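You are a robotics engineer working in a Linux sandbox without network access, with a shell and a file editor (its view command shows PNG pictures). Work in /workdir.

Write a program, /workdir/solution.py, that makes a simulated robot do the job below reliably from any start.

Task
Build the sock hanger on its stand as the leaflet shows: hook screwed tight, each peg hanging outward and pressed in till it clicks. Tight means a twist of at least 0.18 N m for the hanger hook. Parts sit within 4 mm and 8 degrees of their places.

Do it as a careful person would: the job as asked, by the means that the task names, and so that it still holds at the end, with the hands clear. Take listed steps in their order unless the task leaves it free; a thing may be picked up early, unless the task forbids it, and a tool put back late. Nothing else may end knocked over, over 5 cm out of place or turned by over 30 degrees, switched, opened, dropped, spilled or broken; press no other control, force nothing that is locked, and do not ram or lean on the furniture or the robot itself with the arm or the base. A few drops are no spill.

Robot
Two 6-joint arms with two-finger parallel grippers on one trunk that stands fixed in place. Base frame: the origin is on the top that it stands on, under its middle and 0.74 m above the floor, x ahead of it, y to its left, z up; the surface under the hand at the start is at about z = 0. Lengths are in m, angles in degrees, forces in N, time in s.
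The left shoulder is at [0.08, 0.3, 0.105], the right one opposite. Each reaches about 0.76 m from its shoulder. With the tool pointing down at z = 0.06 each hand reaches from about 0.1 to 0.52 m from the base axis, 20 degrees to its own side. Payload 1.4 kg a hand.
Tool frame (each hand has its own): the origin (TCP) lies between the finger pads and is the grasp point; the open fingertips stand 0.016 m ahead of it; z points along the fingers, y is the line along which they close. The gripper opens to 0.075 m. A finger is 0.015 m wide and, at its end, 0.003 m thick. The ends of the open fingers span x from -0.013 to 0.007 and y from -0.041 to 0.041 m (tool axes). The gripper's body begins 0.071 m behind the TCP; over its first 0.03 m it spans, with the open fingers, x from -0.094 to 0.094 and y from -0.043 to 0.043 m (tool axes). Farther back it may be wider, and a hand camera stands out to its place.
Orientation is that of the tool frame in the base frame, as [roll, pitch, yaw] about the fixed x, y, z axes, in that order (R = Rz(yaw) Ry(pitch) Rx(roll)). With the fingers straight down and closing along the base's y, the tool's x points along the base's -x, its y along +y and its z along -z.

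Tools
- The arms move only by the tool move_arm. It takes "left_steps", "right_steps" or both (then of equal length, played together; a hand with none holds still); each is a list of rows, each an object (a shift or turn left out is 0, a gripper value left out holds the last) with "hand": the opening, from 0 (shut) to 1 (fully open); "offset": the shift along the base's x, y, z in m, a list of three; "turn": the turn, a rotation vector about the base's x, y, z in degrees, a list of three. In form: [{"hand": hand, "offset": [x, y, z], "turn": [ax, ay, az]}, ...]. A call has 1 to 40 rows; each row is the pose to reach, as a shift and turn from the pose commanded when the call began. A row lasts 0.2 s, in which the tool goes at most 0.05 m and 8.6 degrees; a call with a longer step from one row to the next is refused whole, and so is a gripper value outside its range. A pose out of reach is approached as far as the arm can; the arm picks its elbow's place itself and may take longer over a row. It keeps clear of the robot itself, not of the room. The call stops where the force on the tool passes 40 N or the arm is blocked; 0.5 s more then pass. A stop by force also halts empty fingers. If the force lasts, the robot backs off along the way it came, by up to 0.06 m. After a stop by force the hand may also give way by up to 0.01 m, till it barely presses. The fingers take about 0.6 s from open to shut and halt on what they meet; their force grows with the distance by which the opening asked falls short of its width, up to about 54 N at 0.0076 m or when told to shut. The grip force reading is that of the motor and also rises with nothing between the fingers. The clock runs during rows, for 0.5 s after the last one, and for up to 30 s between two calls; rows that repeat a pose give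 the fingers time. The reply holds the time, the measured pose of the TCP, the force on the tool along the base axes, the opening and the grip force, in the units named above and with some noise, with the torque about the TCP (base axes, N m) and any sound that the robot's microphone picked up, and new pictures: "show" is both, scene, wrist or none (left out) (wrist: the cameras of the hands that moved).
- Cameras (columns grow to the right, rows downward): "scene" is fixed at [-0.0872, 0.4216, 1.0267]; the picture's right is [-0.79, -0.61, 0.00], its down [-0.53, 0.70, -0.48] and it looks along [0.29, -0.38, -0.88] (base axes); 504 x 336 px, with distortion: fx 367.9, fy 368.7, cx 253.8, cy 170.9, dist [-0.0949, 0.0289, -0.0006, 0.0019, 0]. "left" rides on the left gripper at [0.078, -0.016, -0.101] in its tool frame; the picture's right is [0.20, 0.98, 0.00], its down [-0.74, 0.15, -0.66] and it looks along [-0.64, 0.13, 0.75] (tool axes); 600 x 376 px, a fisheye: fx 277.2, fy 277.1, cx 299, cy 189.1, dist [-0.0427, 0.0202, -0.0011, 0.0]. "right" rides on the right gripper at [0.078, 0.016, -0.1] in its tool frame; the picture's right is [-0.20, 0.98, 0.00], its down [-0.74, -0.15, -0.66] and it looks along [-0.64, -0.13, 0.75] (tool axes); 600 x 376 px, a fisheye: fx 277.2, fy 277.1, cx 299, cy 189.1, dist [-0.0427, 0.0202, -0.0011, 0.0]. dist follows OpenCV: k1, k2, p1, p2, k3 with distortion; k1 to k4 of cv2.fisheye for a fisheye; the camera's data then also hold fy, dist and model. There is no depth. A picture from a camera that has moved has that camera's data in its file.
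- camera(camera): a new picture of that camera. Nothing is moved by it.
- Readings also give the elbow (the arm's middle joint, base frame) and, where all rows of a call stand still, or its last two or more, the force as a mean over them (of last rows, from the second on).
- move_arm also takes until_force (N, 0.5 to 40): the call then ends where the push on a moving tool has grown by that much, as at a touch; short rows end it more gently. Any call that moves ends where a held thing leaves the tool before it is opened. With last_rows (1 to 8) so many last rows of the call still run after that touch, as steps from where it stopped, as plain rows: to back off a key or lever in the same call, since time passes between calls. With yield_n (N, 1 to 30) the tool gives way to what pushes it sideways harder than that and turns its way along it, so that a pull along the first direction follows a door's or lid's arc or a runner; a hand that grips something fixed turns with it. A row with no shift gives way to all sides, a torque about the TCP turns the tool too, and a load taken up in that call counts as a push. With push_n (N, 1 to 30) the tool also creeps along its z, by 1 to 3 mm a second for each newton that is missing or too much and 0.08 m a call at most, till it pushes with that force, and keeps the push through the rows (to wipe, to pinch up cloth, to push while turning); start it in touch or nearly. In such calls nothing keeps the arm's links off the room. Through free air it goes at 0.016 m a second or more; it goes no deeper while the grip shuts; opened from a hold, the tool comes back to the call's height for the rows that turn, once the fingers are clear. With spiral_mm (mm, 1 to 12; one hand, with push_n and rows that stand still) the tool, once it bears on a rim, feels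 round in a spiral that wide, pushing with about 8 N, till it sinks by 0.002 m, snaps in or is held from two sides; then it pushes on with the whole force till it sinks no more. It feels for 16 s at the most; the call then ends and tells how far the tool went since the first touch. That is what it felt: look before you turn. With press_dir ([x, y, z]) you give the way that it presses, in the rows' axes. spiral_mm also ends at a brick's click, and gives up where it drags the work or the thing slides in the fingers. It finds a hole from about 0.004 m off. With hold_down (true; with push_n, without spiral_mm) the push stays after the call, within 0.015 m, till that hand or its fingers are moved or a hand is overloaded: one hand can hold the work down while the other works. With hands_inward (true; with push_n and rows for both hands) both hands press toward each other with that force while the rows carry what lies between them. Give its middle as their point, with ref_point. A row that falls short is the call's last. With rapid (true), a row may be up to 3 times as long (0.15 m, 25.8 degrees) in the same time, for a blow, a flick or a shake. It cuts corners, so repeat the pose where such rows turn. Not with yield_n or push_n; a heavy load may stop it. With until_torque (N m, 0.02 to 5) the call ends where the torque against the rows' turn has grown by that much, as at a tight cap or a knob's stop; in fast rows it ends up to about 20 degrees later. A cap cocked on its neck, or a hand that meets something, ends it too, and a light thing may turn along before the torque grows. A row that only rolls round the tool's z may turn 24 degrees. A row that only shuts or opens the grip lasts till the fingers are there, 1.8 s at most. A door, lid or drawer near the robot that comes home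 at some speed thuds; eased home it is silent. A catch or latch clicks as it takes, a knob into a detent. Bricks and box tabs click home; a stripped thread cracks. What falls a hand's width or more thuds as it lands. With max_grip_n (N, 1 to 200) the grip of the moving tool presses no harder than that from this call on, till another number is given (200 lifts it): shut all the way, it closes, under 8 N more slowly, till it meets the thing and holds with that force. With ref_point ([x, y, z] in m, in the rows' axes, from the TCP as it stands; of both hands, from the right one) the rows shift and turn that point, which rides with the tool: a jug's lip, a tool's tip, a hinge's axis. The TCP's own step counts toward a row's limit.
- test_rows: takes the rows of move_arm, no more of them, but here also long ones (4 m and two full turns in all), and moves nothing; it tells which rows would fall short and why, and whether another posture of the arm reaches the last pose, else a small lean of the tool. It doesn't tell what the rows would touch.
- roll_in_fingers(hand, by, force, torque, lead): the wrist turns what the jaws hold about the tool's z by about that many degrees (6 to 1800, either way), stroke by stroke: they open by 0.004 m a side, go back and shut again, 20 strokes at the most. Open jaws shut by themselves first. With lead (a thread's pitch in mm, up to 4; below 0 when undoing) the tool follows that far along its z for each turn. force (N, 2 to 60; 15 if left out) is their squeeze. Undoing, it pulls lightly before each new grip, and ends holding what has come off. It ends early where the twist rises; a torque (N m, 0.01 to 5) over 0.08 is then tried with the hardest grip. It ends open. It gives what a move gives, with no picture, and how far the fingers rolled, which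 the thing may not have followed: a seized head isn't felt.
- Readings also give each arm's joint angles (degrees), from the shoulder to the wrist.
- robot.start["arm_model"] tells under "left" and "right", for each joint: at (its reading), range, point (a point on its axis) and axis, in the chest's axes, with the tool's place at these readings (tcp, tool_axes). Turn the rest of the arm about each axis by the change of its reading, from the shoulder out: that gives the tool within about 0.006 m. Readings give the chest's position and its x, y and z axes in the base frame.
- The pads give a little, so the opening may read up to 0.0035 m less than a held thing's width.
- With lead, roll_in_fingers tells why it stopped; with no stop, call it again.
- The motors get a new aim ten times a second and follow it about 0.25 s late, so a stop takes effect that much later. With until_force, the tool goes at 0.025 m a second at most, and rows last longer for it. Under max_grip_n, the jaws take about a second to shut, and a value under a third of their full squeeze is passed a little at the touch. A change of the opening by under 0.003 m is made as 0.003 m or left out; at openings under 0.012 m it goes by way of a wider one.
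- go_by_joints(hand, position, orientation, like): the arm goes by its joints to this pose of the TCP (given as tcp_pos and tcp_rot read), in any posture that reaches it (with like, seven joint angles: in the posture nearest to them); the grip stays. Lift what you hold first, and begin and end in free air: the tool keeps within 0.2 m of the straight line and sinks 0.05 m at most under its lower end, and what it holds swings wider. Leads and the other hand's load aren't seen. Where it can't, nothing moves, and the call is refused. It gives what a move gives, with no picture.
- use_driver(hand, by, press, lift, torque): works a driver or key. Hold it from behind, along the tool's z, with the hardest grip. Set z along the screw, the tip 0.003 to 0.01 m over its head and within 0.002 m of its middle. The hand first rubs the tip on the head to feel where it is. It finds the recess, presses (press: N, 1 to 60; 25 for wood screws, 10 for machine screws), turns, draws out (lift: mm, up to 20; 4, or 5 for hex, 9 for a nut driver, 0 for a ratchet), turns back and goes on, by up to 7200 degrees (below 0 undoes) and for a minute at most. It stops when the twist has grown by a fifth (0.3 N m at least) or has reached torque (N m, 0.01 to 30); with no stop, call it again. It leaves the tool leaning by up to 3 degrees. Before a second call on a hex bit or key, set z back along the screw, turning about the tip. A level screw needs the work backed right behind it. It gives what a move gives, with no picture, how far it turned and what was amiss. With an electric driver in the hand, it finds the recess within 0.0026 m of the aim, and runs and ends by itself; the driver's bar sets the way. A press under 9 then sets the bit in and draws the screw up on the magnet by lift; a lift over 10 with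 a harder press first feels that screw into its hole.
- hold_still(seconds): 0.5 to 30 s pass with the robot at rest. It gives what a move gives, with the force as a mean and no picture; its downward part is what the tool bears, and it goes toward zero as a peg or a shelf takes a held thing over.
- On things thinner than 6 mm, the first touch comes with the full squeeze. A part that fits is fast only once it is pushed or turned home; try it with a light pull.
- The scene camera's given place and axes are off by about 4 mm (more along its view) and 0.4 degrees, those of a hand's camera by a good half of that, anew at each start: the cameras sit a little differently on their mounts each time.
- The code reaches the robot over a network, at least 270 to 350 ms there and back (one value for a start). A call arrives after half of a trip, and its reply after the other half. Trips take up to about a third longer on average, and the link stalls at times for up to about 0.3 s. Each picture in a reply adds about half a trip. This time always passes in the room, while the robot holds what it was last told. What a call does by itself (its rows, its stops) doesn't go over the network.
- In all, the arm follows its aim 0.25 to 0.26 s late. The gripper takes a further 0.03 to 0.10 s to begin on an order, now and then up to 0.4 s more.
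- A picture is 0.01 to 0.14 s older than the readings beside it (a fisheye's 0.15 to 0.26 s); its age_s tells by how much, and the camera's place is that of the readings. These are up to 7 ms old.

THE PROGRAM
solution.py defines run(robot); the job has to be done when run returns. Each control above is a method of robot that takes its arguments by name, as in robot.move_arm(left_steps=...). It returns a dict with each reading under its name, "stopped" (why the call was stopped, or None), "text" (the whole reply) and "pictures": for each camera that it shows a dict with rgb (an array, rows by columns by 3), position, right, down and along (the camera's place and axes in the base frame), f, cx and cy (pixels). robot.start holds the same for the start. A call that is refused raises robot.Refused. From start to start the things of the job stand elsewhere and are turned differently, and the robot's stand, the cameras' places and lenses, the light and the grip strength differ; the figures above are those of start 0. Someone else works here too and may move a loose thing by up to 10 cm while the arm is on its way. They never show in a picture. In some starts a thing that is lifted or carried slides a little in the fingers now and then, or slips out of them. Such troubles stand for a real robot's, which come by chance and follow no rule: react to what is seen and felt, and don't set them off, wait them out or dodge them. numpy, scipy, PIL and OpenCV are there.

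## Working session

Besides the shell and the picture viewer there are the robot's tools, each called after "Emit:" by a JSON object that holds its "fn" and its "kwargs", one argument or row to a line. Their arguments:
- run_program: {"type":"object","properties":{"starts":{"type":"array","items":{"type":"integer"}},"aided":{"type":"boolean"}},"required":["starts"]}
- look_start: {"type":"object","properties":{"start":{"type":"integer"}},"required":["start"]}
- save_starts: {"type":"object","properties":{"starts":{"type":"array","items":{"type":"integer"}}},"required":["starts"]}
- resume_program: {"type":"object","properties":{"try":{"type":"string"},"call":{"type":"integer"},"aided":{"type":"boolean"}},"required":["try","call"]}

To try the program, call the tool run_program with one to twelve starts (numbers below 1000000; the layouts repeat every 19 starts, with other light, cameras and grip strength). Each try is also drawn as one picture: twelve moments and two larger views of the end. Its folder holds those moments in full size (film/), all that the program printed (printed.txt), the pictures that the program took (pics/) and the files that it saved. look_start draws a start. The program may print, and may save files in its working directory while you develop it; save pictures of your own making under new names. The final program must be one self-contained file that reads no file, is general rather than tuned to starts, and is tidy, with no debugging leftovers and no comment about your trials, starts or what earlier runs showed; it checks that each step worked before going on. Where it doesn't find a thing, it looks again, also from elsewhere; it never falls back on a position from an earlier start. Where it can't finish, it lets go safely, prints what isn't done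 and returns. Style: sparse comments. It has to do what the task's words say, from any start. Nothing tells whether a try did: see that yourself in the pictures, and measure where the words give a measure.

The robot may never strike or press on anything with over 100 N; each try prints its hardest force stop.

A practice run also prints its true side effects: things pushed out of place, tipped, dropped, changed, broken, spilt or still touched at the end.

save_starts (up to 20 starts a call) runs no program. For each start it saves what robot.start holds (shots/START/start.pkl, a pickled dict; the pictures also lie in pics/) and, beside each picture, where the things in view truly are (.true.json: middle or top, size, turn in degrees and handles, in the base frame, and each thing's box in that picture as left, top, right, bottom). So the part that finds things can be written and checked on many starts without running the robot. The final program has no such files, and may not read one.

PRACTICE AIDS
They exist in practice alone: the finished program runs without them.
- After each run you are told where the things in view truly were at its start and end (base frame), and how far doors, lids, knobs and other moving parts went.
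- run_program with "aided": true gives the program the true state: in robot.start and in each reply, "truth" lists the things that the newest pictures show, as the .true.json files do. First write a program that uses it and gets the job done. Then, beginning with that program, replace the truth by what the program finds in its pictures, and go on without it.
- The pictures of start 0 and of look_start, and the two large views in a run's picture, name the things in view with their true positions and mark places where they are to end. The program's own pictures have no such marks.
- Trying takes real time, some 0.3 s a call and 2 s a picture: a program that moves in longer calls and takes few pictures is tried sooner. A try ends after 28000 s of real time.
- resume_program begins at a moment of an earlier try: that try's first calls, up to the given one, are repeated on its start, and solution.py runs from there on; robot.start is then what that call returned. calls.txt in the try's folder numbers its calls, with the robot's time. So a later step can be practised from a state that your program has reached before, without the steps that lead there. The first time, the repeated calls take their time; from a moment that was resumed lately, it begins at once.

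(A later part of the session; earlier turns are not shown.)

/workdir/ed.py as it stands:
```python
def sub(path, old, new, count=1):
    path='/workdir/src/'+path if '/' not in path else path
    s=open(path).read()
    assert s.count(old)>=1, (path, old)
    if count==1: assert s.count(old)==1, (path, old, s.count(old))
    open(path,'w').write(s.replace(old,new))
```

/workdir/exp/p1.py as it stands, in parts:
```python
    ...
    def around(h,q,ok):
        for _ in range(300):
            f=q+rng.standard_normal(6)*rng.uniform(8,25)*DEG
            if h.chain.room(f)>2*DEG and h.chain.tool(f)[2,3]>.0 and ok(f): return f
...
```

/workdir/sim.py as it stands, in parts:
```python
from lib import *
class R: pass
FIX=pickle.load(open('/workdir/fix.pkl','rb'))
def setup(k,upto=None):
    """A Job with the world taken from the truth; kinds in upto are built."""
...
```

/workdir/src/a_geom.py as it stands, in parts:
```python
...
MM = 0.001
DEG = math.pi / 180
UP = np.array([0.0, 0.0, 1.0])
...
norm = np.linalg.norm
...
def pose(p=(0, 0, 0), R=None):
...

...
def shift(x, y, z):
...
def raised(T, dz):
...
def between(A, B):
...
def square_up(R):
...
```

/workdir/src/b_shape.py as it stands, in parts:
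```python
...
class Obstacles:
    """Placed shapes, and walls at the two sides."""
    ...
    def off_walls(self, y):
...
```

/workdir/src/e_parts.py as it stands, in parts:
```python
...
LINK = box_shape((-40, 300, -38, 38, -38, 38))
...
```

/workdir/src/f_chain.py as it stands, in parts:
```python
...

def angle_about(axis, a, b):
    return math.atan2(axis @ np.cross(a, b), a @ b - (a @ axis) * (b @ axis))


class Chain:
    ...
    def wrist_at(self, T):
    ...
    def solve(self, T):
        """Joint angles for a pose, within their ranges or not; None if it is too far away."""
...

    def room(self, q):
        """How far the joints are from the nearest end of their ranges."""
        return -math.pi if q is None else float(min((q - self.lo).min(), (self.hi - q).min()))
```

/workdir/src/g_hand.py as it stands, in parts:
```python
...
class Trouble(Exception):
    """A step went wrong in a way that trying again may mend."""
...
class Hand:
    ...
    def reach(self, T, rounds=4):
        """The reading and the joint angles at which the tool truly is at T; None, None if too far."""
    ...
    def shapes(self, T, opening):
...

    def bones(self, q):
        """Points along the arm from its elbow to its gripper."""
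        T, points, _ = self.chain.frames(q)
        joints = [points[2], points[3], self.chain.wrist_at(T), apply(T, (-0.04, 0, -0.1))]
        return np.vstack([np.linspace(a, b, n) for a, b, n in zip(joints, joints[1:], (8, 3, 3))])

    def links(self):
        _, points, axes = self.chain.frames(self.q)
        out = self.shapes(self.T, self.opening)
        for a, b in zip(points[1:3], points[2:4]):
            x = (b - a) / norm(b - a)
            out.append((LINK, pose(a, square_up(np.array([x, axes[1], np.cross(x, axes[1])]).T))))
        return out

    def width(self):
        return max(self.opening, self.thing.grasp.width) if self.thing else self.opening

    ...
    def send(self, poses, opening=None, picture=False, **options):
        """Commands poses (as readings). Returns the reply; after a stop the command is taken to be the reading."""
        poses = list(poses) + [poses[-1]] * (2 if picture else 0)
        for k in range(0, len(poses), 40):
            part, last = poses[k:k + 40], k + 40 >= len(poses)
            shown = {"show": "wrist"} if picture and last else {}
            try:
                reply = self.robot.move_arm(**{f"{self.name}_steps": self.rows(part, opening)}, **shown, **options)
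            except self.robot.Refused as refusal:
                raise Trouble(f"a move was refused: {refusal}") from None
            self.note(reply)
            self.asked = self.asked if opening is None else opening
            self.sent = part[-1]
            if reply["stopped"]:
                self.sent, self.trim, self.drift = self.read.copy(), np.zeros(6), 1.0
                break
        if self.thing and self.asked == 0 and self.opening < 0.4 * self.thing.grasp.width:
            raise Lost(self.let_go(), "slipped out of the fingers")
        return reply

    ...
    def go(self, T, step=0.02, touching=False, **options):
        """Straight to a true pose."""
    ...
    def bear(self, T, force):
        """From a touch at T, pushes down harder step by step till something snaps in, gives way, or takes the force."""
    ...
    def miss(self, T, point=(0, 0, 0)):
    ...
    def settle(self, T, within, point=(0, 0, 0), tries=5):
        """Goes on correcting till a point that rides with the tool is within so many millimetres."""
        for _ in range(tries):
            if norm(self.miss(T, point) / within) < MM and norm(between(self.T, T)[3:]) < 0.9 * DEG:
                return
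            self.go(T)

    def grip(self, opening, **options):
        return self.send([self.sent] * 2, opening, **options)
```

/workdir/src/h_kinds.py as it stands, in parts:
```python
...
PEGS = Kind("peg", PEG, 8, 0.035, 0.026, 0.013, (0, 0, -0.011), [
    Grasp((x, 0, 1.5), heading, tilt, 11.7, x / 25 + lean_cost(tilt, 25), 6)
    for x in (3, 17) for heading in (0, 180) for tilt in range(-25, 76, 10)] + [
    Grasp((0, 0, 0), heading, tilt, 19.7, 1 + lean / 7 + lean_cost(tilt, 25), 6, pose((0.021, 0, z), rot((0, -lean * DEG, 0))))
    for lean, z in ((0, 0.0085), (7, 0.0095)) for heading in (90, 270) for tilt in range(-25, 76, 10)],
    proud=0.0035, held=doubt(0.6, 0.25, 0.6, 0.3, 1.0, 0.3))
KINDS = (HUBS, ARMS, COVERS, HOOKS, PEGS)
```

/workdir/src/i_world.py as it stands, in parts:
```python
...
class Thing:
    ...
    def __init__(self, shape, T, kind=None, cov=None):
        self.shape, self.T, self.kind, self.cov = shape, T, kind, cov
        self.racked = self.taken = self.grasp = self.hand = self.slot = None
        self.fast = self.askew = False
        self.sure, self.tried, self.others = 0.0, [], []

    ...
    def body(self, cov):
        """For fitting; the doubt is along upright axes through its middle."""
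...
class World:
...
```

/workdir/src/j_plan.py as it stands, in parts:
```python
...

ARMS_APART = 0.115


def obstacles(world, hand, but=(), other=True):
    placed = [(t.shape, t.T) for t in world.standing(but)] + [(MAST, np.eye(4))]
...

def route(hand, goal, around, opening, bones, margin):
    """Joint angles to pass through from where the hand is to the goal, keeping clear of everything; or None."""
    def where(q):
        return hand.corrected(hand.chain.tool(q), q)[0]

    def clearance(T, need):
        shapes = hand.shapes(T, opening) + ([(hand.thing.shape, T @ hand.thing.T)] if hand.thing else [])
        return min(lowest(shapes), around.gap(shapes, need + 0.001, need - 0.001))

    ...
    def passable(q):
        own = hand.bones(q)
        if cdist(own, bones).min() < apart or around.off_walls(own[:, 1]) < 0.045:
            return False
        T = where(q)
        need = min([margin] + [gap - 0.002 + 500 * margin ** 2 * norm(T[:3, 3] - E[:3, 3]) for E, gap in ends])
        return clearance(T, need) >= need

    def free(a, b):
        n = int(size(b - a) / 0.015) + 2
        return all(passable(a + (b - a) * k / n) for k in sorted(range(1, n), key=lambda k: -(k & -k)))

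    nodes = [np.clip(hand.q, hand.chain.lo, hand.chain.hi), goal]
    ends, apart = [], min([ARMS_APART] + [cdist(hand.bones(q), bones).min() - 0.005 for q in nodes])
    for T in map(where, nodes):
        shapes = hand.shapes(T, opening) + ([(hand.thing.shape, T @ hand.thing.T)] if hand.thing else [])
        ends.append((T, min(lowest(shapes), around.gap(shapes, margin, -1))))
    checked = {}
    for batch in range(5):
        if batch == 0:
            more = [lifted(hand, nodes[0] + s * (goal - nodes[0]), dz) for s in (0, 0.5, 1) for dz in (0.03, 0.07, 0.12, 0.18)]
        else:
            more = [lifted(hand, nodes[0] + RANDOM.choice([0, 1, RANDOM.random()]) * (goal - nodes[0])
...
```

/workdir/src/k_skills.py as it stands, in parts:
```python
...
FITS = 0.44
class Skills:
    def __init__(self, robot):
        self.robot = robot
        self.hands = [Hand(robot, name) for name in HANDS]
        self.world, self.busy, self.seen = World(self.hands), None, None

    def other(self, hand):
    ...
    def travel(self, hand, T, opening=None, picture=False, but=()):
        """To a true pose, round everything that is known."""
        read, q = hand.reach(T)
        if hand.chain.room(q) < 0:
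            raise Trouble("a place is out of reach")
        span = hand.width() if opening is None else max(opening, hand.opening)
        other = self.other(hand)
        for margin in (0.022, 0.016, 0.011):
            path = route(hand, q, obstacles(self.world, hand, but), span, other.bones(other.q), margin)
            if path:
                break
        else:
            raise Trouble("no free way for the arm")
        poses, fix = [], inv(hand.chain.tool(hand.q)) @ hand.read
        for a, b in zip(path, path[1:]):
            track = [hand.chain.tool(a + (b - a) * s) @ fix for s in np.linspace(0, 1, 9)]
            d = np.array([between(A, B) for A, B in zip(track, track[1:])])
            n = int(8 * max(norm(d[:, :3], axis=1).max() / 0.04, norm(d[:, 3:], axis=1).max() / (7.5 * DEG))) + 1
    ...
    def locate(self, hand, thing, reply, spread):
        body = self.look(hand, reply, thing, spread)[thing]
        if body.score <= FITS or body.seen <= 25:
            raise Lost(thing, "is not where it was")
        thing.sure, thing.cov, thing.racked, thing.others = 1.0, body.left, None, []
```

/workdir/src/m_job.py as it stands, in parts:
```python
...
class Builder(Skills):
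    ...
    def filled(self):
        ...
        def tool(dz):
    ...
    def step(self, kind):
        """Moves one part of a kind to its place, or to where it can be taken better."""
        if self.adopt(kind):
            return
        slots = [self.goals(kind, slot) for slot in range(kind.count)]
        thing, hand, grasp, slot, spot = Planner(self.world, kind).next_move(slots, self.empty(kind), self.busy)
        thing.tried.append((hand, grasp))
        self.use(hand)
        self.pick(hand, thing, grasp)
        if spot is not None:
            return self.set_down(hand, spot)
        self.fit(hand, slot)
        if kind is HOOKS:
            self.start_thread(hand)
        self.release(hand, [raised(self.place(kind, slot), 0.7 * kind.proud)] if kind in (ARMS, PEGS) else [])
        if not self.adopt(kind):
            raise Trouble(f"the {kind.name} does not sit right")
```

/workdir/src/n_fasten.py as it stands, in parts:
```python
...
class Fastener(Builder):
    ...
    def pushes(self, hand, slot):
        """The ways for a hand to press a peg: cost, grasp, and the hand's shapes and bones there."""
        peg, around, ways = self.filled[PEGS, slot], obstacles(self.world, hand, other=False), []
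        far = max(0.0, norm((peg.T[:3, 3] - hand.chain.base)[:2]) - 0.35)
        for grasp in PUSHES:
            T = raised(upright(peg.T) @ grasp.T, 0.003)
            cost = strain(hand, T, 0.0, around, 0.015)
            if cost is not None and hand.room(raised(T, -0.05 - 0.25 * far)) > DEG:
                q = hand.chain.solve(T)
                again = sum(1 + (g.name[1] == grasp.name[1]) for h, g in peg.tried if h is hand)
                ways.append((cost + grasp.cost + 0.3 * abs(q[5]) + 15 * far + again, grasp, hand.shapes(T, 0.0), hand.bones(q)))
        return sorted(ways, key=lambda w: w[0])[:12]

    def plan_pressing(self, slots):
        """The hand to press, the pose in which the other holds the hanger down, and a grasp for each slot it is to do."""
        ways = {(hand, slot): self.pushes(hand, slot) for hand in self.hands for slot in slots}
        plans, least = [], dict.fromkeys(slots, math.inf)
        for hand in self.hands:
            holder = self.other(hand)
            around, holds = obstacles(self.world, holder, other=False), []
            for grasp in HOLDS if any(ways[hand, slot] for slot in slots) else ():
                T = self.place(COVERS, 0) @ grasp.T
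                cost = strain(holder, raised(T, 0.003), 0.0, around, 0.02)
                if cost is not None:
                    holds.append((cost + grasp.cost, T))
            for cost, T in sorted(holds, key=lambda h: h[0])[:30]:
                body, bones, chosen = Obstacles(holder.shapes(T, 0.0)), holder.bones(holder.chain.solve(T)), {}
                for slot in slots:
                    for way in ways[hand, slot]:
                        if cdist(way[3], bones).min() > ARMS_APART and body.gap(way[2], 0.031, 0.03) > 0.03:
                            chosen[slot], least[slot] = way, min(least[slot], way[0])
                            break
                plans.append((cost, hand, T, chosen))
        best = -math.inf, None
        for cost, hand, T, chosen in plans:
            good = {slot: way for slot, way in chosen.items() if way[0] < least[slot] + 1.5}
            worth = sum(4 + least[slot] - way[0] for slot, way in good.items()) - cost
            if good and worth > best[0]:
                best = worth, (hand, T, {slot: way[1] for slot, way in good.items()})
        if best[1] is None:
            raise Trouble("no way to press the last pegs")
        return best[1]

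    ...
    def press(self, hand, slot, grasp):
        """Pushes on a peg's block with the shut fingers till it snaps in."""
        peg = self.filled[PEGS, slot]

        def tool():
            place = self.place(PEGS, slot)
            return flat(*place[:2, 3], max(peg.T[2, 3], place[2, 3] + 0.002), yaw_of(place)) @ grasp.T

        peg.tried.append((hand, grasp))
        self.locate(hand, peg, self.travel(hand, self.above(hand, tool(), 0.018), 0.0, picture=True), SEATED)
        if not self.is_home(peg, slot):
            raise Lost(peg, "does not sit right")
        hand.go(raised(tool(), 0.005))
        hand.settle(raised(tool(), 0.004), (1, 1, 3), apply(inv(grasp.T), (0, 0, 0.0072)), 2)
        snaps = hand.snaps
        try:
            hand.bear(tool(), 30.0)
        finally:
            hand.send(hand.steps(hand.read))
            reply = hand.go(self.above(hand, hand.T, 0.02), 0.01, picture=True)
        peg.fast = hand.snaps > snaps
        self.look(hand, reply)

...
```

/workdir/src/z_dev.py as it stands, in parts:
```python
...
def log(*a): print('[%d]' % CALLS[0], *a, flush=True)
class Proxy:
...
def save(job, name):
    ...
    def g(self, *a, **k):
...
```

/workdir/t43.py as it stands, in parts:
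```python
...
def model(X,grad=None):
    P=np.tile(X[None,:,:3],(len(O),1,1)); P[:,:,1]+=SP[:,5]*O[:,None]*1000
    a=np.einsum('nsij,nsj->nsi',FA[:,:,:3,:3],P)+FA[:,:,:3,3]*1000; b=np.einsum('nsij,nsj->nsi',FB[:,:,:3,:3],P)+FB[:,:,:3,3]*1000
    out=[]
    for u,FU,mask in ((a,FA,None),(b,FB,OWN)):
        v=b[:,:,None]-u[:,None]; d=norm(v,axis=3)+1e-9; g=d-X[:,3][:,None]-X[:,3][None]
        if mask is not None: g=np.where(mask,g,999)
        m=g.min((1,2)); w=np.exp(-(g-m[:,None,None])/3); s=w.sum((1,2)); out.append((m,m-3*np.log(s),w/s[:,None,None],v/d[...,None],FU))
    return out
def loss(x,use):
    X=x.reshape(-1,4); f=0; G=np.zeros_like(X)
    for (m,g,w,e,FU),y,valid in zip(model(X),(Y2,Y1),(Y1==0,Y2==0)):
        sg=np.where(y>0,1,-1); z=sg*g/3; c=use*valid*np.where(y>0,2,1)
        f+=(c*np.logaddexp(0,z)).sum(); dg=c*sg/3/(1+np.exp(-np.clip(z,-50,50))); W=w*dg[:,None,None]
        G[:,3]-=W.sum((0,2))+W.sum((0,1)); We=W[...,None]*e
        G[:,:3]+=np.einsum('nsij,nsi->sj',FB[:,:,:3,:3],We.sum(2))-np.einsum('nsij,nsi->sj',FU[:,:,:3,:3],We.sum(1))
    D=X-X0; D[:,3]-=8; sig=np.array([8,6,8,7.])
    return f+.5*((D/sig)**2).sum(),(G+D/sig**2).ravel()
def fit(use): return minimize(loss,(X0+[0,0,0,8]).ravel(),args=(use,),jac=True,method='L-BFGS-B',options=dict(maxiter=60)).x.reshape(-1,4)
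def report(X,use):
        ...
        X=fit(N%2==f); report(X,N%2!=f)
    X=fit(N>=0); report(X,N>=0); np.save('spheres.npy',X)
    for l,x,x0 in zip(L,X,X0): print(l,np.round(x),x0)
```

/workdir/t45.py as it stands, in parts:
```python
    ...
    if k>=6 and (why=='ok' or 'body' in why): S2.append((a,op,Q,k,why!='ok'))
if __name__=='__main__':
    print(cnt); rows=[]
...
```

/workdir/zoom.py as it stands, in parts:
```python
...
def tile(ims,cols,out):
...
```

```bash
cd /workdir && cat > t46.py <<'EOF'
from t45 import *
from scipy.optimize import minimize
def frames(h,q):
    T,p,a=h.chain.frames(q); out=[]
    x=(p[2]-p[1])/norm(p[2]-p[1]); up=pose(p[1],square_up(np.array([x,a[1],np.cross(x,a[1])]).T))
    y=a[1]; base=pose(h.chain.base*[1,1,0],square_up(np.array([np.cross(y,UP),y,UP]).T))
    T=T.copy()
    if h.name=='left': T[:3,1]*=-1; base[:3,1]*=-1; up[:3,1]*=-1
    return np.array([base,up,T])
data=[]
src=[(1-a,0 if shut else .075,QB,k,why!='ok') for two,a,shut,QA,QB,k,why in S if not two and (why=='ok' or 'body' in why)]+S2
for n,(a,op,Q,k,bad) in enumerate(src):
    for j,y in [(j,0) for j in (k-6,k-3,k-2,k-1) if j>=5]+[(k,1)]*bad:
        data.append((n,frames(H[a],Q[j]),op/2,y))
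N,F,O,Y=(np.array([d[i] for d in data]) for i in range(4))
def run(SP,title,sig=np.array([10,8,10,8.])):
    SP=np.array(SP,float); L=SP[:,0].astype(int); X0=SP[:,1:5].copy(); FF=F[:,L]; mask=(L[:,None]==2)&(L[None]<2)
    def model(X):
        P=np.tile(X[None,:,:3],(len(O),1,1)); P[:,:,1]+=SP[:,5]*O[:,None]*1000
        b=np.einsum('nsij,nsj->nsi',FF[:,:,:3,:3],P)+FF[:,:,:3,3]*1000
        v=b[:,:,None]-b[:,None]; d=norm(v,axis=3)+1e-9; g=np.where(mask,d-X[:,3][:,None]-X[:,3][None],999)
        m=g.min((1,2)); w=np.exp(-(g-m[:,None,None])/1.5); s=w.sum((1,2)); return m,m-1.5*np.log(s),w/s[:,None,None],v/d[...,None]
    def loss(x,use):
        X=x.reshape(-1,4); m,g,w,e=model(X); sg=np.where(Y>0,1,-1); z=sg*g/2; c=use*np.where(Y>0,1.5,1)
        l=np.logaddexp(0,z); f=(c*4*np.log1p(l/4)).sum(); dg=c*sg/2/(1+np.exp(-np.clip(z,-50,50)))/(1+l/4); W=w*dg[:,None,None]; G=np.zeros_like(X)
        G[:,3]-=W.sum((0,2))+W.sum((0,1)); We=W[...,None]*e
        G[:,:3]+=np.einsum('nsij,nsi->sj',FF[:,:,:3,:3],We.sum(2)-We.sum(1)); D=X-X0
        return f+.5*((D/sig)**2).sum(),(G+D/sig**2).ravel()
    fit=lambda use: minimize(loss,X0.ravel(),args=(use,),jac=True,method='L-BFGS-B',options=dict(maxiter=120)).x.reshape(-1,4)
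    def report(X,use):
        m=model(X)[0]; print(title,'fail',np.percentile(m[use&(Y>0)],[0,10,50,75,90,95,98,100]),'last ok',np.percentile(m[use&(Y==0)&np.r_[(Y[1:]>0),False]],[0,5,25,50,100]))
    report(fit(N%2==0),N%2==1); X=fit(N>=0); report(X,N>=0)
    for l,x in zip(L,X): print(l,np.round(x).astype(int).tolist(),end='; ')
    print()
if __name__=='__main__':
    own=[(0,0,0,25,35,0),(0,0,0,65,35,0),(1,0,0,0,40,0),(1,45,0,0,30,0),(1,85,0,0,30,0),(1,125,0,0,30,0),(1,170,0,0,30,0)]
    fing=[(2,x,s*y,z,r,s) for s in (1,-1) for x,y,z,r in ((-25,10,-48,22),(-9,3,-18,15))]
    run(own+[(2,-44,0,-135,45,0),(2,-44,25,-85,40,0),(2,-44,-25,-85,40,0),(2,-75,0,-80,30,0),(2,-10,0,-80,30,0),(2,78,16,-112,20,0),(2,35,8,-120,15,0)]+fing,'A')
    run(own+[(2,-44,0,-135,45,0),(2,-80,55,-70,15,0),(2,-80,-55,-70,15,0),(2,-5,55,-70,15,0),(2,-5,-55,-70,15,0),(2,-44,0,-85,45,0),(2,78,16,-112,20,0),(2,35,8,-120,15,0)]+fing,'B')
EOF
time python3 t46.py
```

```text
A fail [-15.13  -6.83  -1.4    1.48   4.69   9.68  15.31  35.8 ] last ok [-11.2   -3.94  -0.27   2.49  40.15]
A fail [-12.5   -6.32  -1.61   0.24   2.8    8.12  13.68  36.67] last ok [-8.41 -2.83  0.44  2.15 41.12]
0 [-4, 0, 25, 33]; 0 [-1, 0, 65, 35]; 1 [-2, 2, -4, 36]; 1 [31, -3, -13, 30]; 1 [77, -3, 5, 35]; 1 [121, 4, -1, 29]; 1 [170, 0, 0, 30]; 2 [-47, 3, -134, 42]; 2 [-20, 28, -60, 46]; 2 [-11, -44, -64, 30]; 2 [-75, 0, -80, 30]; 2 [-10, 0, -80, 29]; 2 [81, 18, -112, 25]; 2 [34, 3, -120, 23]; 2 [-5, 12, -61, 24]; 2 [11, 7, -8, 10]; 2 [-29, -8, -48, 19]; 2 [4, -13, -11, 14]; 
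B fail [-15.08  -5.69  -1.53   1.06   3.62   9.06  15.94  39.89] last ok [-10.58  -2.45   0.48   2.4   44.35]
B fail [-10.8   -5.18  -1.96  -0.11   2.18   7.49  15.27  40.88] last ok [-6.02 -1.8   0.41  1.99 45.46]
0 [-4, 0, 25, 33]; 0 [0, -1, 65, 35]; 1 [-2, 2, 5, 44]; 1 [30, -4, -6, 37]; 1 [77, 5, 1, 30]; 1 [120, 4, 0, 30]; 1 [170, 0, 0, 30]; 2 [-50, 2, -136, 41]; 2 [-59, 56, -70, 17]; 2 [-61, -58, -74, 22]; 2 [-2, 51, -57, 20]; 2 [-2, -53, -59, 19]; 2 [-42, -1, -85, 46]; 2 [86, 18, -111, 21]; 2 [37, 4, -118, 20]; 2 [-28, 9, -49, 20]; 2 [10, 5, -8, 11]; 2 [-26, -8, -51, 20]; 2 [6, -14, -7, 11]; 
real	0m42.422s
user	0m50.371s
sys	0m2.976s
```

```bash
cd /workdir && cat > t47.py <<'EOF'
from t45 import *
from scipy.optimize import minimize
def frames(h,q):
    T,p,a=h.chain.frames(q); w=h.chain.wrist_at(T); out=[]
    for A,B in ((p[1],p[2]),(p[2],p[3]),(p[3],w)):
        x=(B-A)/norm(B-A); out.append(pose(A,square_up(np.array([x,a[1],np.cross(x,a[1])]).T)))
    y=a[1]; base=pose(h.chain.base*[1,1,0],square_up(np.array([np.cross(y,UP),y,UP]).T))
    F=np.array([base]+out+[T])
    if h.name=='left': F[:,:3,1]*=-1
    return F
SP=[(0,0,0,25,45,0),(0,0,0,65,47,0),(1,0,0,0,55,0)]+[(1,x,0,0,44,0) for x in (35,77,120,170,215)]+[(1,264,0,0,55,0)]+[(2,x,0,z,r,0) for x,z,r in ((30,45,50),(70,45,45),(115,35,45),(160,22,45),(205,11,45),(252,0,52))]+[(3,42,0,20,45,0),(3,83,0,0,45,0)]\
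 +[(4,-50,0,-136,30,0),(4,-60,57,-72,8,0),(4,-60,-57,-72,8,0),(4,-2,52,-58,8,0),(4,-2,-52,-58,8,0),(4,-42,0,-85,34,0),(4,86,18,-111,10,0),(4,37,4,-118,10,0)]\
 +[(4,x,s*y,z,r,s) for s in (1,-1) for x,y,z,r in ((-27,9,-50,10),(5,5,-5,5))]
SP=np.array(SP,float); L=SP[:,0].astype(int); X0=SP[:,1:5].copy()
two_=[]
for n,(two,a,shut,QA,QB,k,why) in enumerate(S):
    if two and (why=='ok' or 'other' in why):
        for j,y in [(j,0) for j in (k-4,k-2,k-1) if j>=6]+[(k,1)]*(why!='ok'): two_.append((n,frames(H[a],QA[j]),frames(H[1-a],QB[j]),0 if shut else .0375,y))
N,FA,FB,O,Y=(np.array([d[i] for d in two_]) for i in range(5)); FA=FA[:,L]; FB=FB[:,L]
def model(X):
    P=np.tile(X[None,:,:3],(len(O),1,1)); P[:,:,1]+=SP[:,5]*O[:,None]*1000
    a,b=(np.einsum('nsij,nsj->nsi',F[:,:,:3,:3],P)+F[:,:,:3,3]*1000 for F in (FA,FB))
    v=b[:,:,None]-a[:,None]; d=norm(v,axis=3)+1e-9; g=d-X[:,3][:,None]-X[:,3][None]
    m=g.min((1,2)); w=np.exp(-(g-m[:,None,None])/2); s=w.sum((1,2)); return m,m-2*np.log(s),w/s[:,None,None],v/d[...,None],g
if __name__=='__main__':
    m,_,_,_,g=model(X0); last=(Y==0)&np.r_[(Y[1:]>0),False]
    print('fail',np.percentile(m[Y>0],[0,10,50,75,90,95,98,100]),'last ok',np.percentile(m[last],[0,5,25,50,100]))
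    groups=collections.defaultdict(list)
    for i in np.flatnonzero(Y>0):
        p=np.unravel_index(g[i].argmin(),g[i].shape); groups[tuple(sorted(map(int,p)))].append(round(m[i]))
    for k in sorted(groups): print(k,sorted(groups[k]),end=' | ')
    print(); print([(i,tuple(SP[i,:4].astype(int).tolist())) for i in range(len(SP))])
EOF
python3 t47.py
```

```text
fail [-39.86 -15.69   6.73  20.39  33.71  42.98  58.31  77.07] last ok [-36.81 -20.19   4.32  15.87  88.73]
(2, 26) [-4] | (8, 20) [9] | (9, 15) [72] | (10, 22) [50] | (11, 14) [-12] | (11, 28) [0] | (12, 14) [-19] | (12, 23) [-9] | (12, 28) [11] | (13, 15) [20] | (13, 23) [-4] | (13, 28) [19] | (14, 14) [6] | (14, 15) [11, 24, 27] | (14, 18) [22, 24] | (14, 19) [0, 7, 10, 26] | (14, 20) [-12, 3, 40] | (14, 22) [24] | (14, 23) [-18, -15, -12, -5, 10] | (14, 26) [-13, -10, 11, 12, 20, 28, 30, 31, 39] | (14, 28) [27] | (15, 15) [21] | (15, 16) [-5, 13, 18, 28] | (15, 18) [4, 59] | (15, 19) [8, 54] | (15, 20) [16, 23, 34, 35, 38, 43] | (15, 23) [0, 16] | (15, 26) [-3, 12, 13, 74] | (15, 28) [20, 43] | (16, 16) [34] | (16, 18) [-15, -9, -9, -7, -5, 0, 1, 3, 5, 5, 7, 12, 15, 28, 41] | (16, 19) [3, 7] | (16, 20) [13, 38] | (16, 22) [-7, 2, 8, 14, 22] | (16, 23) [-16, -10, -1, 3, 5] | (16, 26) [77] | (16, 28) [21] | (17, 18) [-12] | (18, 18) [-5] | (18, 19) [25] | (18, 20) [0] | (18, 22) [-38, -33, -18, -11, -10, -7, -4, -3, 9, 12, 22] | (18, 24) [10] | (18, 25) [-7, -1] | (18, 28) [27] | (19, 20) [6, 7, 12, 14, 23, 43] | (19, 22) [-7, 9] | (19, 23) [13] | (20, 20) [3] | (20, 21) [3] | (20, 22) [-32, -19, -17, -12, 11] | (20, 23) [3] | (20, 28) [5] | (21, 23) [27] | (22, 22) [-40, -39, -21, -11] | (22, 23) [-34, -33, -9, -1, 7] | (22, 25) [-32, -16, -4] | (22, 26) [6] | (22, 27) [-25, -11, 11] | (22, 28) [-14, 14] |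 (23, 24) [22] | (23, 26) [6] | (23, 28) [20] | (25, 27) [4, 11] | 
[(0, (0, 0, 0, 25)), (1, (0, 0, 0, 65)), (2, (1, 0, 0, 0)), (3, (1, 35, 0, 0)), (4, (1, 77, 0, 0)), (5, (1, 120, 0, 0)), (6, (1, 170, 0, 0)), (7, (1, 215, 0, 0)), (8, (1, 264, 0, 0)), (9, (2, 30, 0, 45)), (10, (2, 70, 0, 45)), (11, (2, 115, 0, 35)), (12, (2, 160, 0, 22)), (13, (2, 205, 0, 11)), (14, (2, 252, 0, 0)), (15, (3, 42, 0, 20)), (16, (3, 83, 0, 0)), (17, (4, -50, 0, -136)), (18, (4, -60, 57, -72)), (19, (4, -60, -57, -72)), (20, (4, -2, 52, -58)), (21, (4, -2, -52, -58)), (22, (4, -42, 0, -85)), (23, (4, 86, 18, -111)), (24, (4, 37, 4, -118)), (25, (4, -27, 9, -50)), (26, (4, 5, 5, -5)), (27, (4, -27, -9, -50)), (28, (4, 5, -5, -5))]
```

```bash
cd /workdir && cat > t48.py <<'EOF'
import t47
from t47 import *
src=[(1-a,0 if shut else .075,QB,k,why!='ok') for two,a,shut,QA,QB,k,why in S if not two and (why=='ok' or 'body' in why)]+S2
own=[]
for n,(a,op,Q,k,bad) in enumerate(src):
    for j,y in [(j,0) for j in (k-3,k-1) if j>=5]+[(k,1)]*bad: own.append((n,frames(H[a],Q[j]),op/2,y))
N1,F1,O1,Y1=(np.array([d[i] for d in own]) for i in range(4)); F1=F1[:,L]
HAND=np.flatnonzero(L==4); BODY=np.arange(7); ARM_=np.arange(len(L))
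sets=[(N,FA,FB,O,Y,ARM_,ARM_,4.),(N1,F1,F1,O1,Y1,BODY,HAND,2.5)]
def mod(X,s):
    _,A,B,O,_,ia,ib,_=s; P=np.tile(X[None,:,:3],(len(O),1,1)); P[:,:,1]+=SP[:,5]*O[:,None]*1000
    a,b=(np.einsum('nsij,nsj->nsi',F[:,i,:3,:3],P[:,i])+F[:,i,:3,3]*1000 for F,i in ((A,ia),(B,ib)))
    v=b[:,:,None]-a[:,None]; d=norm(v,axis=3)+1e-9; g=d-X[ib,3][:,None]-X[ia,3][None]
    m=g.min((1,2)); w=np.exp(-(g-m[:,None,None])/2); t=w.sum((1,2)); return m,m-2*np.log(t),w/t[:,None,None],v/d[...,None]
sig=np.where(L[:,None]==4,[7,7,7,6.],[14,.3,14,9.])
def loss(x,fold):
    X=x.reshape(-1,4); G=np.zeros_like(X); f=0
    for s in sets:
        n,A,B,_,Y,ia,ib,sc=s; m,g,w,e=mod(X,s); sg=np.where(Y>0,1,-1); z=sg*g/sc; c=(n%3!=fold)*np.where(Y>0,2,1)
        l=np.logaddexp(0,z); f+=(c*6*np.log1p(l/6)).sum(); dg=c*sg/sc/(1+np.exp(-np.clip(z,-50,50)))/(1+l/6); W=w*dg[:,None,None]
        G[ib,3]-=W.sum((0,2)); G[ia,3]-=W.sum((0,1)); We=W[...,None]*e
        G[ib,:3]+=np.einsum('nsij,nsi->sj',B[:,ib,:3,:3],We.sum(2)); G[ia,:3]-=np.einsum('nsij,nsi->sj',A[:,ia,:3,:3],We.sum(1))
    D=X-X0; return f+.5*((D/sig)**2).sum(),(G+D/sig**2).ravel()
def report(X,fold):
    for s in sets:
        m=mod(X,s)[0]; Y=s[4]; use=(s[0]%3==fold)|(fold<0); print('fail',np.percentile(m[use&(Y>0)],[0,10,50,75,90,95,98,100]).round(),'last ok',np.percentile(m[use&(Y==0)&np.r_[(Y[1:]>0),False]],[0,5,25,50,100]).round())
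for fold in (0,-1):
    X=minimize(loss,X0.ravel(),args=(fold,),jac=True,method='L-BFGS-B',options=dict(maxiter=120)).x.reshape(-1,4); report(X,fold)
for l,x in zip(L,X): print(l,np.round(x).astype(int).tolist(),end='; ')
np.save('spheres.npy',X)
EOF
time python3 t48.py
```

```text
Traceback (most recent call last):
  File "/workdir/t48.py", line 28, in <module>
    X=minimize(loss,X0.ravel(),args=(fold,),jac=True,method='L-BFGS-B',options=dict(maxiter=120)).x.reshape(-1,4); report(X,fold)
      ~~~~~~~~^^^^^^^^^^^^^^^^^^^^^^^^^^^^^^^^^^^^^^^^^^^^^^^^^^^^^^^^^^^^^^^^^^^^^^^^^^^^^^^^^^^
  File "/workdir/t48.py", line 19, in loss
    n,A,B,_,Y,ia,ib,sc=s; m,g,w,e=mod(X,s); sg=np.where(Y>0,1,-1); z=sg*g/sc; c=(n%3!=fold)*np.where(Y>0,2,1)
                                  ~~~^^^^^
  File "/workdir/t48.py", line 12, in mod
    a,b=(np.einsum('nsij,nsj->nsi',F[:,i,:3,:3],P[:,i])+F[:,i,:3,3]*1000 for F,i in ((A,ia),(B,ib)))
    ^^^
  File "/workdir/t48.py", line 12, in <genexpr>
    a,b=(np.einsum('nsij,nsj->nsi',F[:,i,:3,:3],P[:,i])+F[:,i,:3,3]*1000 for F,i in ((A,ia),(B,ib)))
         ~~~~~~~~~~~~~~~~~~~~~~~~~~~~~~~~~~~~~~~~~~~~~~^~~~~~~~~~~~~~~~~
ValueError: operands could not be broadcast together with shapes (635,29,3) (29,635,3) 

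real	0m1.348s
user	0m1.267s
sys	0m0.103s
```

```bash
cd /workdir && sed -i 's/+F\[:,i,:3,3\]\*1000/+F[:,i][...,:3,3]*1000/' t48.py && time python3 t48.py
```

```text
fail [-26. -14.  -4.   2.  11.  14.  16.  17.] last ok [-22.  -6.   1.   4.  26.]
fail [-22.  -8.  -3.  -0.   3.   7.  12.  18.] last ok [-17.  -6.  -1.   2.  27.]
fail [-25. -16.  -6.  -1.   4.   8.  13.  21.] last ok [-8. -7. -0.  3. 34.]
fail [-24.  -7.  -3.  -1.   1.   5.  13.  39.] last ok [-19.  -4.  -1.   1.  44.]
0 [-1, 0, 29, 45]; 0 [-3, 0, 65, 46]; 1 [-3, 0, 9, 57]; 1 [25, 0, 6, 56]; 1 [71, 0, 13, 51]; 1 [111, 0, 6, 43]; 1 [170, 0, 1, 44]; 1 [215, 0, -1, 44]; 1 [260, 0, -1, 56]; 2 [26, 0, 56, 81]; 2 [70, 0, 45, 45]; 2 [115, 0, 43, 44]; 2 [168, 0, 26, 42]; 2 [198, 0, 0, 43]; 2 [257, 0, -10, 56]; 3 [76, 0, 59, 41]; 3 [69, 0, 8, 37]; 4 [-40, 5, -145, 32]; 4 [-74, 57, -54, 10]; 4 [-77, -58, -60, 11]; 4 [3, 57, -57, 6]; 4 [-4, -53, -55, 11]; 4 [-43, -10, -94, 6]; 4 [89, 19, -108, 10]; 4 [40, 1, -117, 8]; 4 [-26, 20, -59, 3]; 4 [7, 18, 27, 2]; 4 [-14, -9, -50, 4]; 4 [-2, -10, 7, 8]; 
real	0m11.283s
user	0m15.421s
sys	0m0.947s
```

```bash
cd /workdir && cat > _e.py <<'EOF'
from ed import sub
sub('f_chain.py','''def angle_about(axis, a, b):''','''# The robot refuses poses in which these balls meet: link, place on it, radius (mm).
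BALLS = np.array([
    (0, 0, 0, 29, 45), (0, -3, 0, 65, 46), (1, -3, 0, 9, 57), (1, 25, 0, 6, 56), (1, 71, 0, 13, 51), (1, 111, 0, 6, 43),
    (1, 170, 0, 0, 44), (1, 215, 0, 0, 44), (1, 260, 0, 0, 56), (2, 26, 0, 56, 81), (2, 115, 0, 43, 44), (2, 168, 0, 26, 42),
    (2, 198, 0, 0, 43), (2, 257, 0, -10, 56), (3, 76, 0, 59, 41), (3, 69, 0, 8, 37), (4, -40, 0, -145, 32),
    (4, -75, 58, -57, 11), (4, -75, -58, -57, 11), (4, 0, 55, -56, 9), (4, 0, -55, -56, 9), (4, 89, 19, -108, 10),
    (4, 40, 3, -117, 8), (4, 2, 38, 8, 6), (4, 2, -38, 8, 6), (4, 0, 0, 8, 8)], float)


def apart(A, B):
    return float((cdist(A[:, :3], B[:, :3]) - A[:, 3:] - B[:, 3]).min())


def angle_about(axis, a, b):''')
sub('f_chain.py','''    def room(self, q):
        """How far the joints are from the nearest end of their ranges."""
        return -math.pi if q is None else float(min((q - self.lo).min(), (self.hi - q).min()))
''','''    def links(self, q):
        """Frames of the base, the upper arm, the forearm, the wrist and the tool."""
        T, points, axes = self.frames(q)
        joints, frames = [*points[1:4], self.wrist_at(T)], []
        for start, x in [(self.base * (1, 1, 0), np.cross(axes[1], UP))] + [(a, b - a) for a, b in zip(joints, joints[1:])]:
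            frames.append(pose(start, np.array([x / norm(x), axes[1], np.cross(x / norm(x), axes[1])]).T))
        return np.array(frames + [T])

    def balls(self, q):
        F, local = self.links(q)[BALLS[:, 0].astype(int)], BALLS[:, 1:4] * (MM, -MM * np.sign(self.base[1]), MM)
        return np.c_[np.einsum("nij,nj->ni", F[:, :3, :3], local) + F[:, :3, 3], BALLS[:, 4] * MM]

    def room(self, q):
        """How far the joints are from the ends of their ranges, or from folding the gripper against the arm."""
        if q is None:
            return -math.pi
        room = float(min((q - self.lo).min(), (self.hi - q).min()))
        if room > -12 * DEG and q[2] > 115 * DEG:
            balls = self.balls(q)
            room = min(room, (apart(balls[:7], balls[16:]) - 0.001) * DEG / 0.0015)
        return room
''')
s=open('src/g_hand.py').read()
i=s.index('    def bones(self, q)'); j=s.index('    def width(self)')
s=s[:i]+'''    def links(self):
        return self.shapes(self.T, self.opening) + [(LINK, F) for F in self.chain.links(self.q)[1:3]]

    def balls(self, T=None):
        q = self.q if T is None else self.reach(T, 1)[1]
        return self.chain.balls(self.q if q is None else q)

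'''+s[j:]
open('src/g_hand.py','w').write(s)
sub('g_hand.py','''            if reply["stopped"]:
                self.sent''','''            if "out of reach" in reply["text"] and not reply["stopped"]:
                reply = dict(reply, stopped="it can't go that way")
            if reply["stopped"]:
                self.sent''')
sub('g_hand.py','''        for _ in range(tries):
            if norm(self.miss(T, point) / within) < MM and norm(between(self.T, T)[3:]) < 0.9 * DEG:
                return
            self.go(T)
''','''        for _ in range(tries):
            if norm(self.miss(T, point) / within) < MM and norm(between(self.T, T)[3:]) < 0.9 * DEG:
                return
            self.go(T)
        if norm(self.miss(T, point)) > 0.007 or norm(between(self.T, T)[3:]) > 5 * DEG:
            raise Trouble(f"the {self.name} hand does not get to its place")
''')
sub('j_plan.py','''ARMS_APART = 0.115


''','')
sub('j_plan.py','''def route(hand, goal, around, opening, bones, margin):''','''def route(hand, goal, around, opening, balls, margin, wary):''')
sub('j_plan.py','''        own = hand.bones(q)
        if cdist(own, bones).min() < apart or around.off_walls(own[:, 1]) < 0.045:
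            return False
''','''        own = hand.chain.balls(q)
        if apart(own, balls) < berth or apart(own[:7], own[16:]) < fold or around.off_walls(own[8:17, 1]) < 0.04:
            return False
''')
sub('j_plan.py','''    ends, apart = [], min([ARMS_APART] + [cdist(hand.bones(q), bones).min() - 0.005 for q in nodes])
''','''    ends, own = [], [hand.chain.balls(q) for q in nodes]
    berth = min([margin + wary + 0.01] + [apart(b, balls) - 0.003 for b in own])
    fold = min([margin + wary] + [apart(b[:7], b[16:]) - 0.002 for b in own])
''')
sub('k_skills.py','''        other = self.other(hand)
        for margin in (0.022, 0.016, 0.011):
            path = route(hand, q, obstacles(self.world, hand, but), span, other.bones(other.q), margin)
''','''        for margin, wary in ((0.022, self.wary), (0.016, self.wary / 2), (0.011, 0.0)):
            path = route(hand, q, obstacles(self.world, hand, but), span, self.other(hand).balls(), margin, wary)
''')
sub('k_skills.py','''        if reply["stopped"]:
            raise Trouble(f"the {hand.name} arm was stopped''','''        self.wary = min(0.04, self.wary + 0.015) if reply["stopped"] else 0.8 * self.wary
        if reply["stopped"]:
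            raise Trouble(f"the {hand.name} arm was stopped''')
sub('k_skills.py','''self.world, self.busy, self.seen = World(self.hands), None, None''','''self.world, self.busy, self.seen, self.wary = World(self.hands), None, None, 0.0''')
sub('k_skills.py','''        if body.score <= FITS or body.seen <= 25:
''','''        if body.seen <= 25:
            raise Trouble(f"the {thing.kind.name} is out of sight")
        if body.score <= FITS:
''')
sub('n_fasten.py','''        """The ways for a hand to press a peg: cost, grasp, and the hand's shapes and bones there."""''','''        """The ways for a hand to press a peg: cost, grasp, and the shapes and balls of the arm as it does."""''')
sub('n_fasten.py','''            if cost is not None and hand.room(raised(T, -0.05 - 0.25 * far)) > DEG:
                q = hand.chain.solve(T)
                again = sum(1 + (g.name[1] == grasp.name[1]) for h, g in peg.tried if h is hand)
                ways.append((cost + grasp.cost + 0.3 * abs(q[5]) + 15 * far + again, grasp, hand.shapes(T, 0.0), hand.bones(q)))
        return sorted(ways, key=lambda w: w[0])[:12]
''','''            deep = raised(T, -0.05 - 0.25 * far)
            if cost is not None and hand.room(deep) > DEG:
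                again = sum(1 + (g.name[1] == grasp.name[1]) for h, g in peg.tried if h is hand)
                cost += grasp.cost + 0.3 * abs(hand.chain.solve(T)[5]) + 15 * far + again
                ways.append((cost, grasp, hand.shapes(T, 0.0), np.vstack([hand.balls(raised(T, 0.015)), hand.balls(deep)])))
        return sorted(ways, key=lambda w: w[0])[:24]
''')
sub('n_fasten.py','''                body, bones, chosen = Obstacles(holder.shapes(T, 0.0)), holder.bones(holder.chain.solve(T)), {}
                for slot in slots:
                    for way in ways[hand, slot]:
                        if cdist(way[3], bones).min() > ARMS_APART and body.gap(way[2], 0.031, 0.03) > 0.03:
                            chosen[slot], least[slot] = way, min(least[slot], way[0])
                            break
''','''                body, balls, chosen = Obstacles(holder.shapes(T, 0.0)), holder.balls(T), {}
                for slot in slots:
                    gaps, liked = [apart(way[3], balls) for way in ways[hand, slot]], 0.04 + 0.02 * len(self.filled[PEGS, slot].tried)
                    near = [(way[0] + 5 * max(0, 1 - gap / liked), *way[1:]) for way, gap in zip(ways[hand, slot], gaps) if gap > 0.01]
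                    for way in sorted(near, key=lambda w: w[0]):
                        if body.gap(way[2], 0.031, 0.03) > 0.03:
                            chosen[slot], least[slot] = way, min(least[slot], way[0])
                            break
''')
sub('n_fasten.py','''        peg.fast = hand.snaps > snaps
''','''        peg.fast = hand.snaps > snaps or (borne and peg.borne)
        peg.borne = borne
''')
sub('n_fasten.py','''            hand.bear(tool(), 30.0)
''','''            hand.bear(tool(), 30.0)
            borne = hand.force[2] > 30.0
''')
sub('n_fasten.py','''till it snaps in."""''','''till it snaps in, or has twice borne far more than that takes."""''')
sub('i_world.py','self.fast = self.askew = False','self.fast = self.borne = self.askew = False')
sub('m_job.py','''        self.fit(hand, slot)
''','''        snaps = hand.snaps
        self.fit(hand, slot)
        thing.fast = kind is PEGS and hand.snaps > snaps
''')
EOF
python3 _e.py; cat > t49.py <<'EOF'
from sim import *
job=setup(0); h=job.hands[0]
for kind in KINDS:
    bad=[]
    for g in kind.grasps:
        if g.rough: continue
        gap=min(Obstacles([(kind.shape,shift(*d))]).gap(h.shapes(g.T,g.width+.002)[:4],.002,-1) for d in [(0,0,0),(.0015,0,.001),(-.0015,0,.001)])
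        if gap<-.0001: bad.append((np.round(g.name[0]).astype(int).tolist(),g.name[1],g.name[2],round(gap*1000,1)))
    print(kind.name,len(kind.grasps),len(bad),bad[:30])
EOF
python3 t49.py
```

```text
hub 120 50 [([0, 0, 34], 60, 25, -0.2), ([0, 0, 34], 75, 25, -0.4), ([0, 0, 34], 90, 25, -0.5), ([0, 0, 34], 105, 25, -0.4), ([0, 0, 34], 120, 25, -0.2), ([0, 0, 34], 240, 25, -0.2), ([0, 0, 34], 255, 25, -0.4), ([0, 0, 34], 270, 25, -0.5), ([0, 0, 34], 285, 25, -0.4), ([0, 0, 34], 300, 25, -0.2), ([0, 0, 34], 60, 15, -0.2), ([0, 0, 34], 60, 35, -0.2), ([0, 0, 34], 75, 15, -0.4), ([0, 0, 34], 75, 35, -0.4), ([0, 0, 34], 90, 15, -0.5), ([0, 0, 34], 90, 35, -0.5), ([0, 0, 34], 105, 15, -0.4), ([0, 0, 34], 105, 35, -0.4), ([0, 0, 34], 120, 15, -0.2), ([0, 0, 34], 120, 35, -0.2), ([0, 0, 34], 240, 15, -0.2), ([0, 0, 34], 240, 35, -0.2), ([0, 0, 34], 255, 15, -0.4), ([0, 0, 34], 255, 35, -0.4), ([0, 0, 34], 270, 15, -0.5), ([0, 0, 34], 270, 35, -0.5), ([0, 0, 34], 285, 15, -0.4), ([0, 0, 34], 285, 35, -0.4), ([0, 0, 34], 300, 15, -0.2), ([0, 0, 34], 300, 35, -0.2)]
arm 214 7 [([70, 0, 2], 0, 10, -0.9), ([70, 0, 2], 180, 30, -1.5), ([70, 0, 2], 0, 0, -1.7), ([70, 0, 2], 180, 40, -1.5), ([70, 0, 2], 0, -10, -1.7), ([56, 0, 2], 0, -20, -1.1), ([70, 0, 2], 0, -20, -1.7)]
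cover 120 50 [([0, 0, 6], 60, 25, -0.3), ([0, 0, 6], 75, 25, -0.4), ([0, 0, 6], 90, 25, -0.5), ([0, 0, 6], 105, 25, -0.4), ([0, 0, 6], 120, 25, -0.3), ([0, 0, 6], 240, 25, -0.3), ([0, 0, 6], 255, 25, -0.4), ([0, 0, 6], 270, 25, -0.5), ([0, 0, 6], 285, 25, -0.4), ([0, 0, 6], 300, 25, -0.3), ([0, 0, 6], 60, 15, -0.3), ([0, 0, 6], 60, 35, -0.3), ([0, 0, 6], 75, 15, -0.4), ([0, 0, 6], 75, 35, -0.4), ([0, 0, 6], 90, 15, -0.5), ([0, 0, 6], 90, 35, -0.5), ([0, 0, 6], 105, 15, -0.4), ([0, 0, 6], 105, 35, -0.4), ([0, 0, 6], 120, 15, -0.3), ([0, 0, 6], 120, 35, -0.3), ([0, 0, 6], 240, 15, -0.3), ([0, 0, 6], 240, 35, -0.3), ([0, 0, 6], 255, 15, -0.4), ([0, 0, 6], 255, 35, -0.4), ([0, 0, 6], 270, 15, -0.5), ([0, 0, 6], 270, 35, -0.5), ([0, 0, 6], 285, 15, -0.4), ([0, 0, 6], 285, 35, -0.4), ([0, 0, 6], 300, 15, -0.3), ([0, 0, 6], 300, 35, -0.3)]
hook 32 16 [([0, 8, 55], 90, 40, -0.3), ([0, -8, 55], 270, 40, -0.3), ([0, 8, 55], 90, 35, -0.2), ([0, 8, 55], 90, 45, -0.3), ([0, -8, 55], 270, 35, -0.2), ([0, -8, 55], 270, 45, -0.3), ([0, 8, 55], 90, 30, -0.2), ([0, 8, 55], 90, 50, -0.3), ([0, -8, 55], 270, 30, -0.2), ([0, -8, 55], 270, 50, -0.3), ([0, 8, 55], 90, 25, -0.2), ([0, 8, 55], 90, 55, -0.3), ([0, -8, 55], 270, 25, -0.2), ([0, -8, 55], 270, 55, -0.3), ([0, 8, 55], 90, 20, -0.1), ([0, -8, 55], 270, 20, -0.1)]
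peg 88 44 [([0, 0, 0], 90, 25, -0.5), ([0, 0, 0], 270, 25, -0.5), ([0, 0, 0], 90, 15, -0.5), ([0, 0, 0], 90, 35, -0.5), ([0, 0, 0], 270, 15, -0.5), ([0, 0, 0], 270, 35, -0.5), ([0, 0, 0], 90, 5, -0.5), ([0, 0, 0], 90, 45, -0.5), ([0, 0, 0], 270, 5, -0.5), ([0, 0, 0], 270, 45, -0.5), ([0, 0, 0], 90, 25, -1.3), ([0, 0, 0], 270, 25, -1.3), ([0, 0, 0], 90, 55, -0.5), ([0, 0, 0], 270, 55, -0.5), ([0, 0, 0], 90, 15, -1.3), ([0, 0, 0], 90, 35, -1.3), ([0, 0, 0], 270, 15, -1.3), ([0, 0, 0], 270, 35, -1.3), ([0, 0, 0], 90, -5, -0.5), ([0, 0, 0], 270, -5, -0.5), ([0, 0, 0], 90, 65, -0.5), ([0, 0, 0], 270, 65, -0.5), ([0, 0, 0], 90, 5, -1.3), ([0, 0, 0], 90, 45, -1.3), ([0, 0, 0], 270, 5, -1.3), ([0, 0, 0], 270, 45, -1.3), ([0, 0, 0], 90, 75, -0.5), ([0, 0, 0], 270, 75, -0.5), ([0, 0, 0], 90, 55, -1.3), ([0, 0, 0], 270, 55, -1.3)]
```

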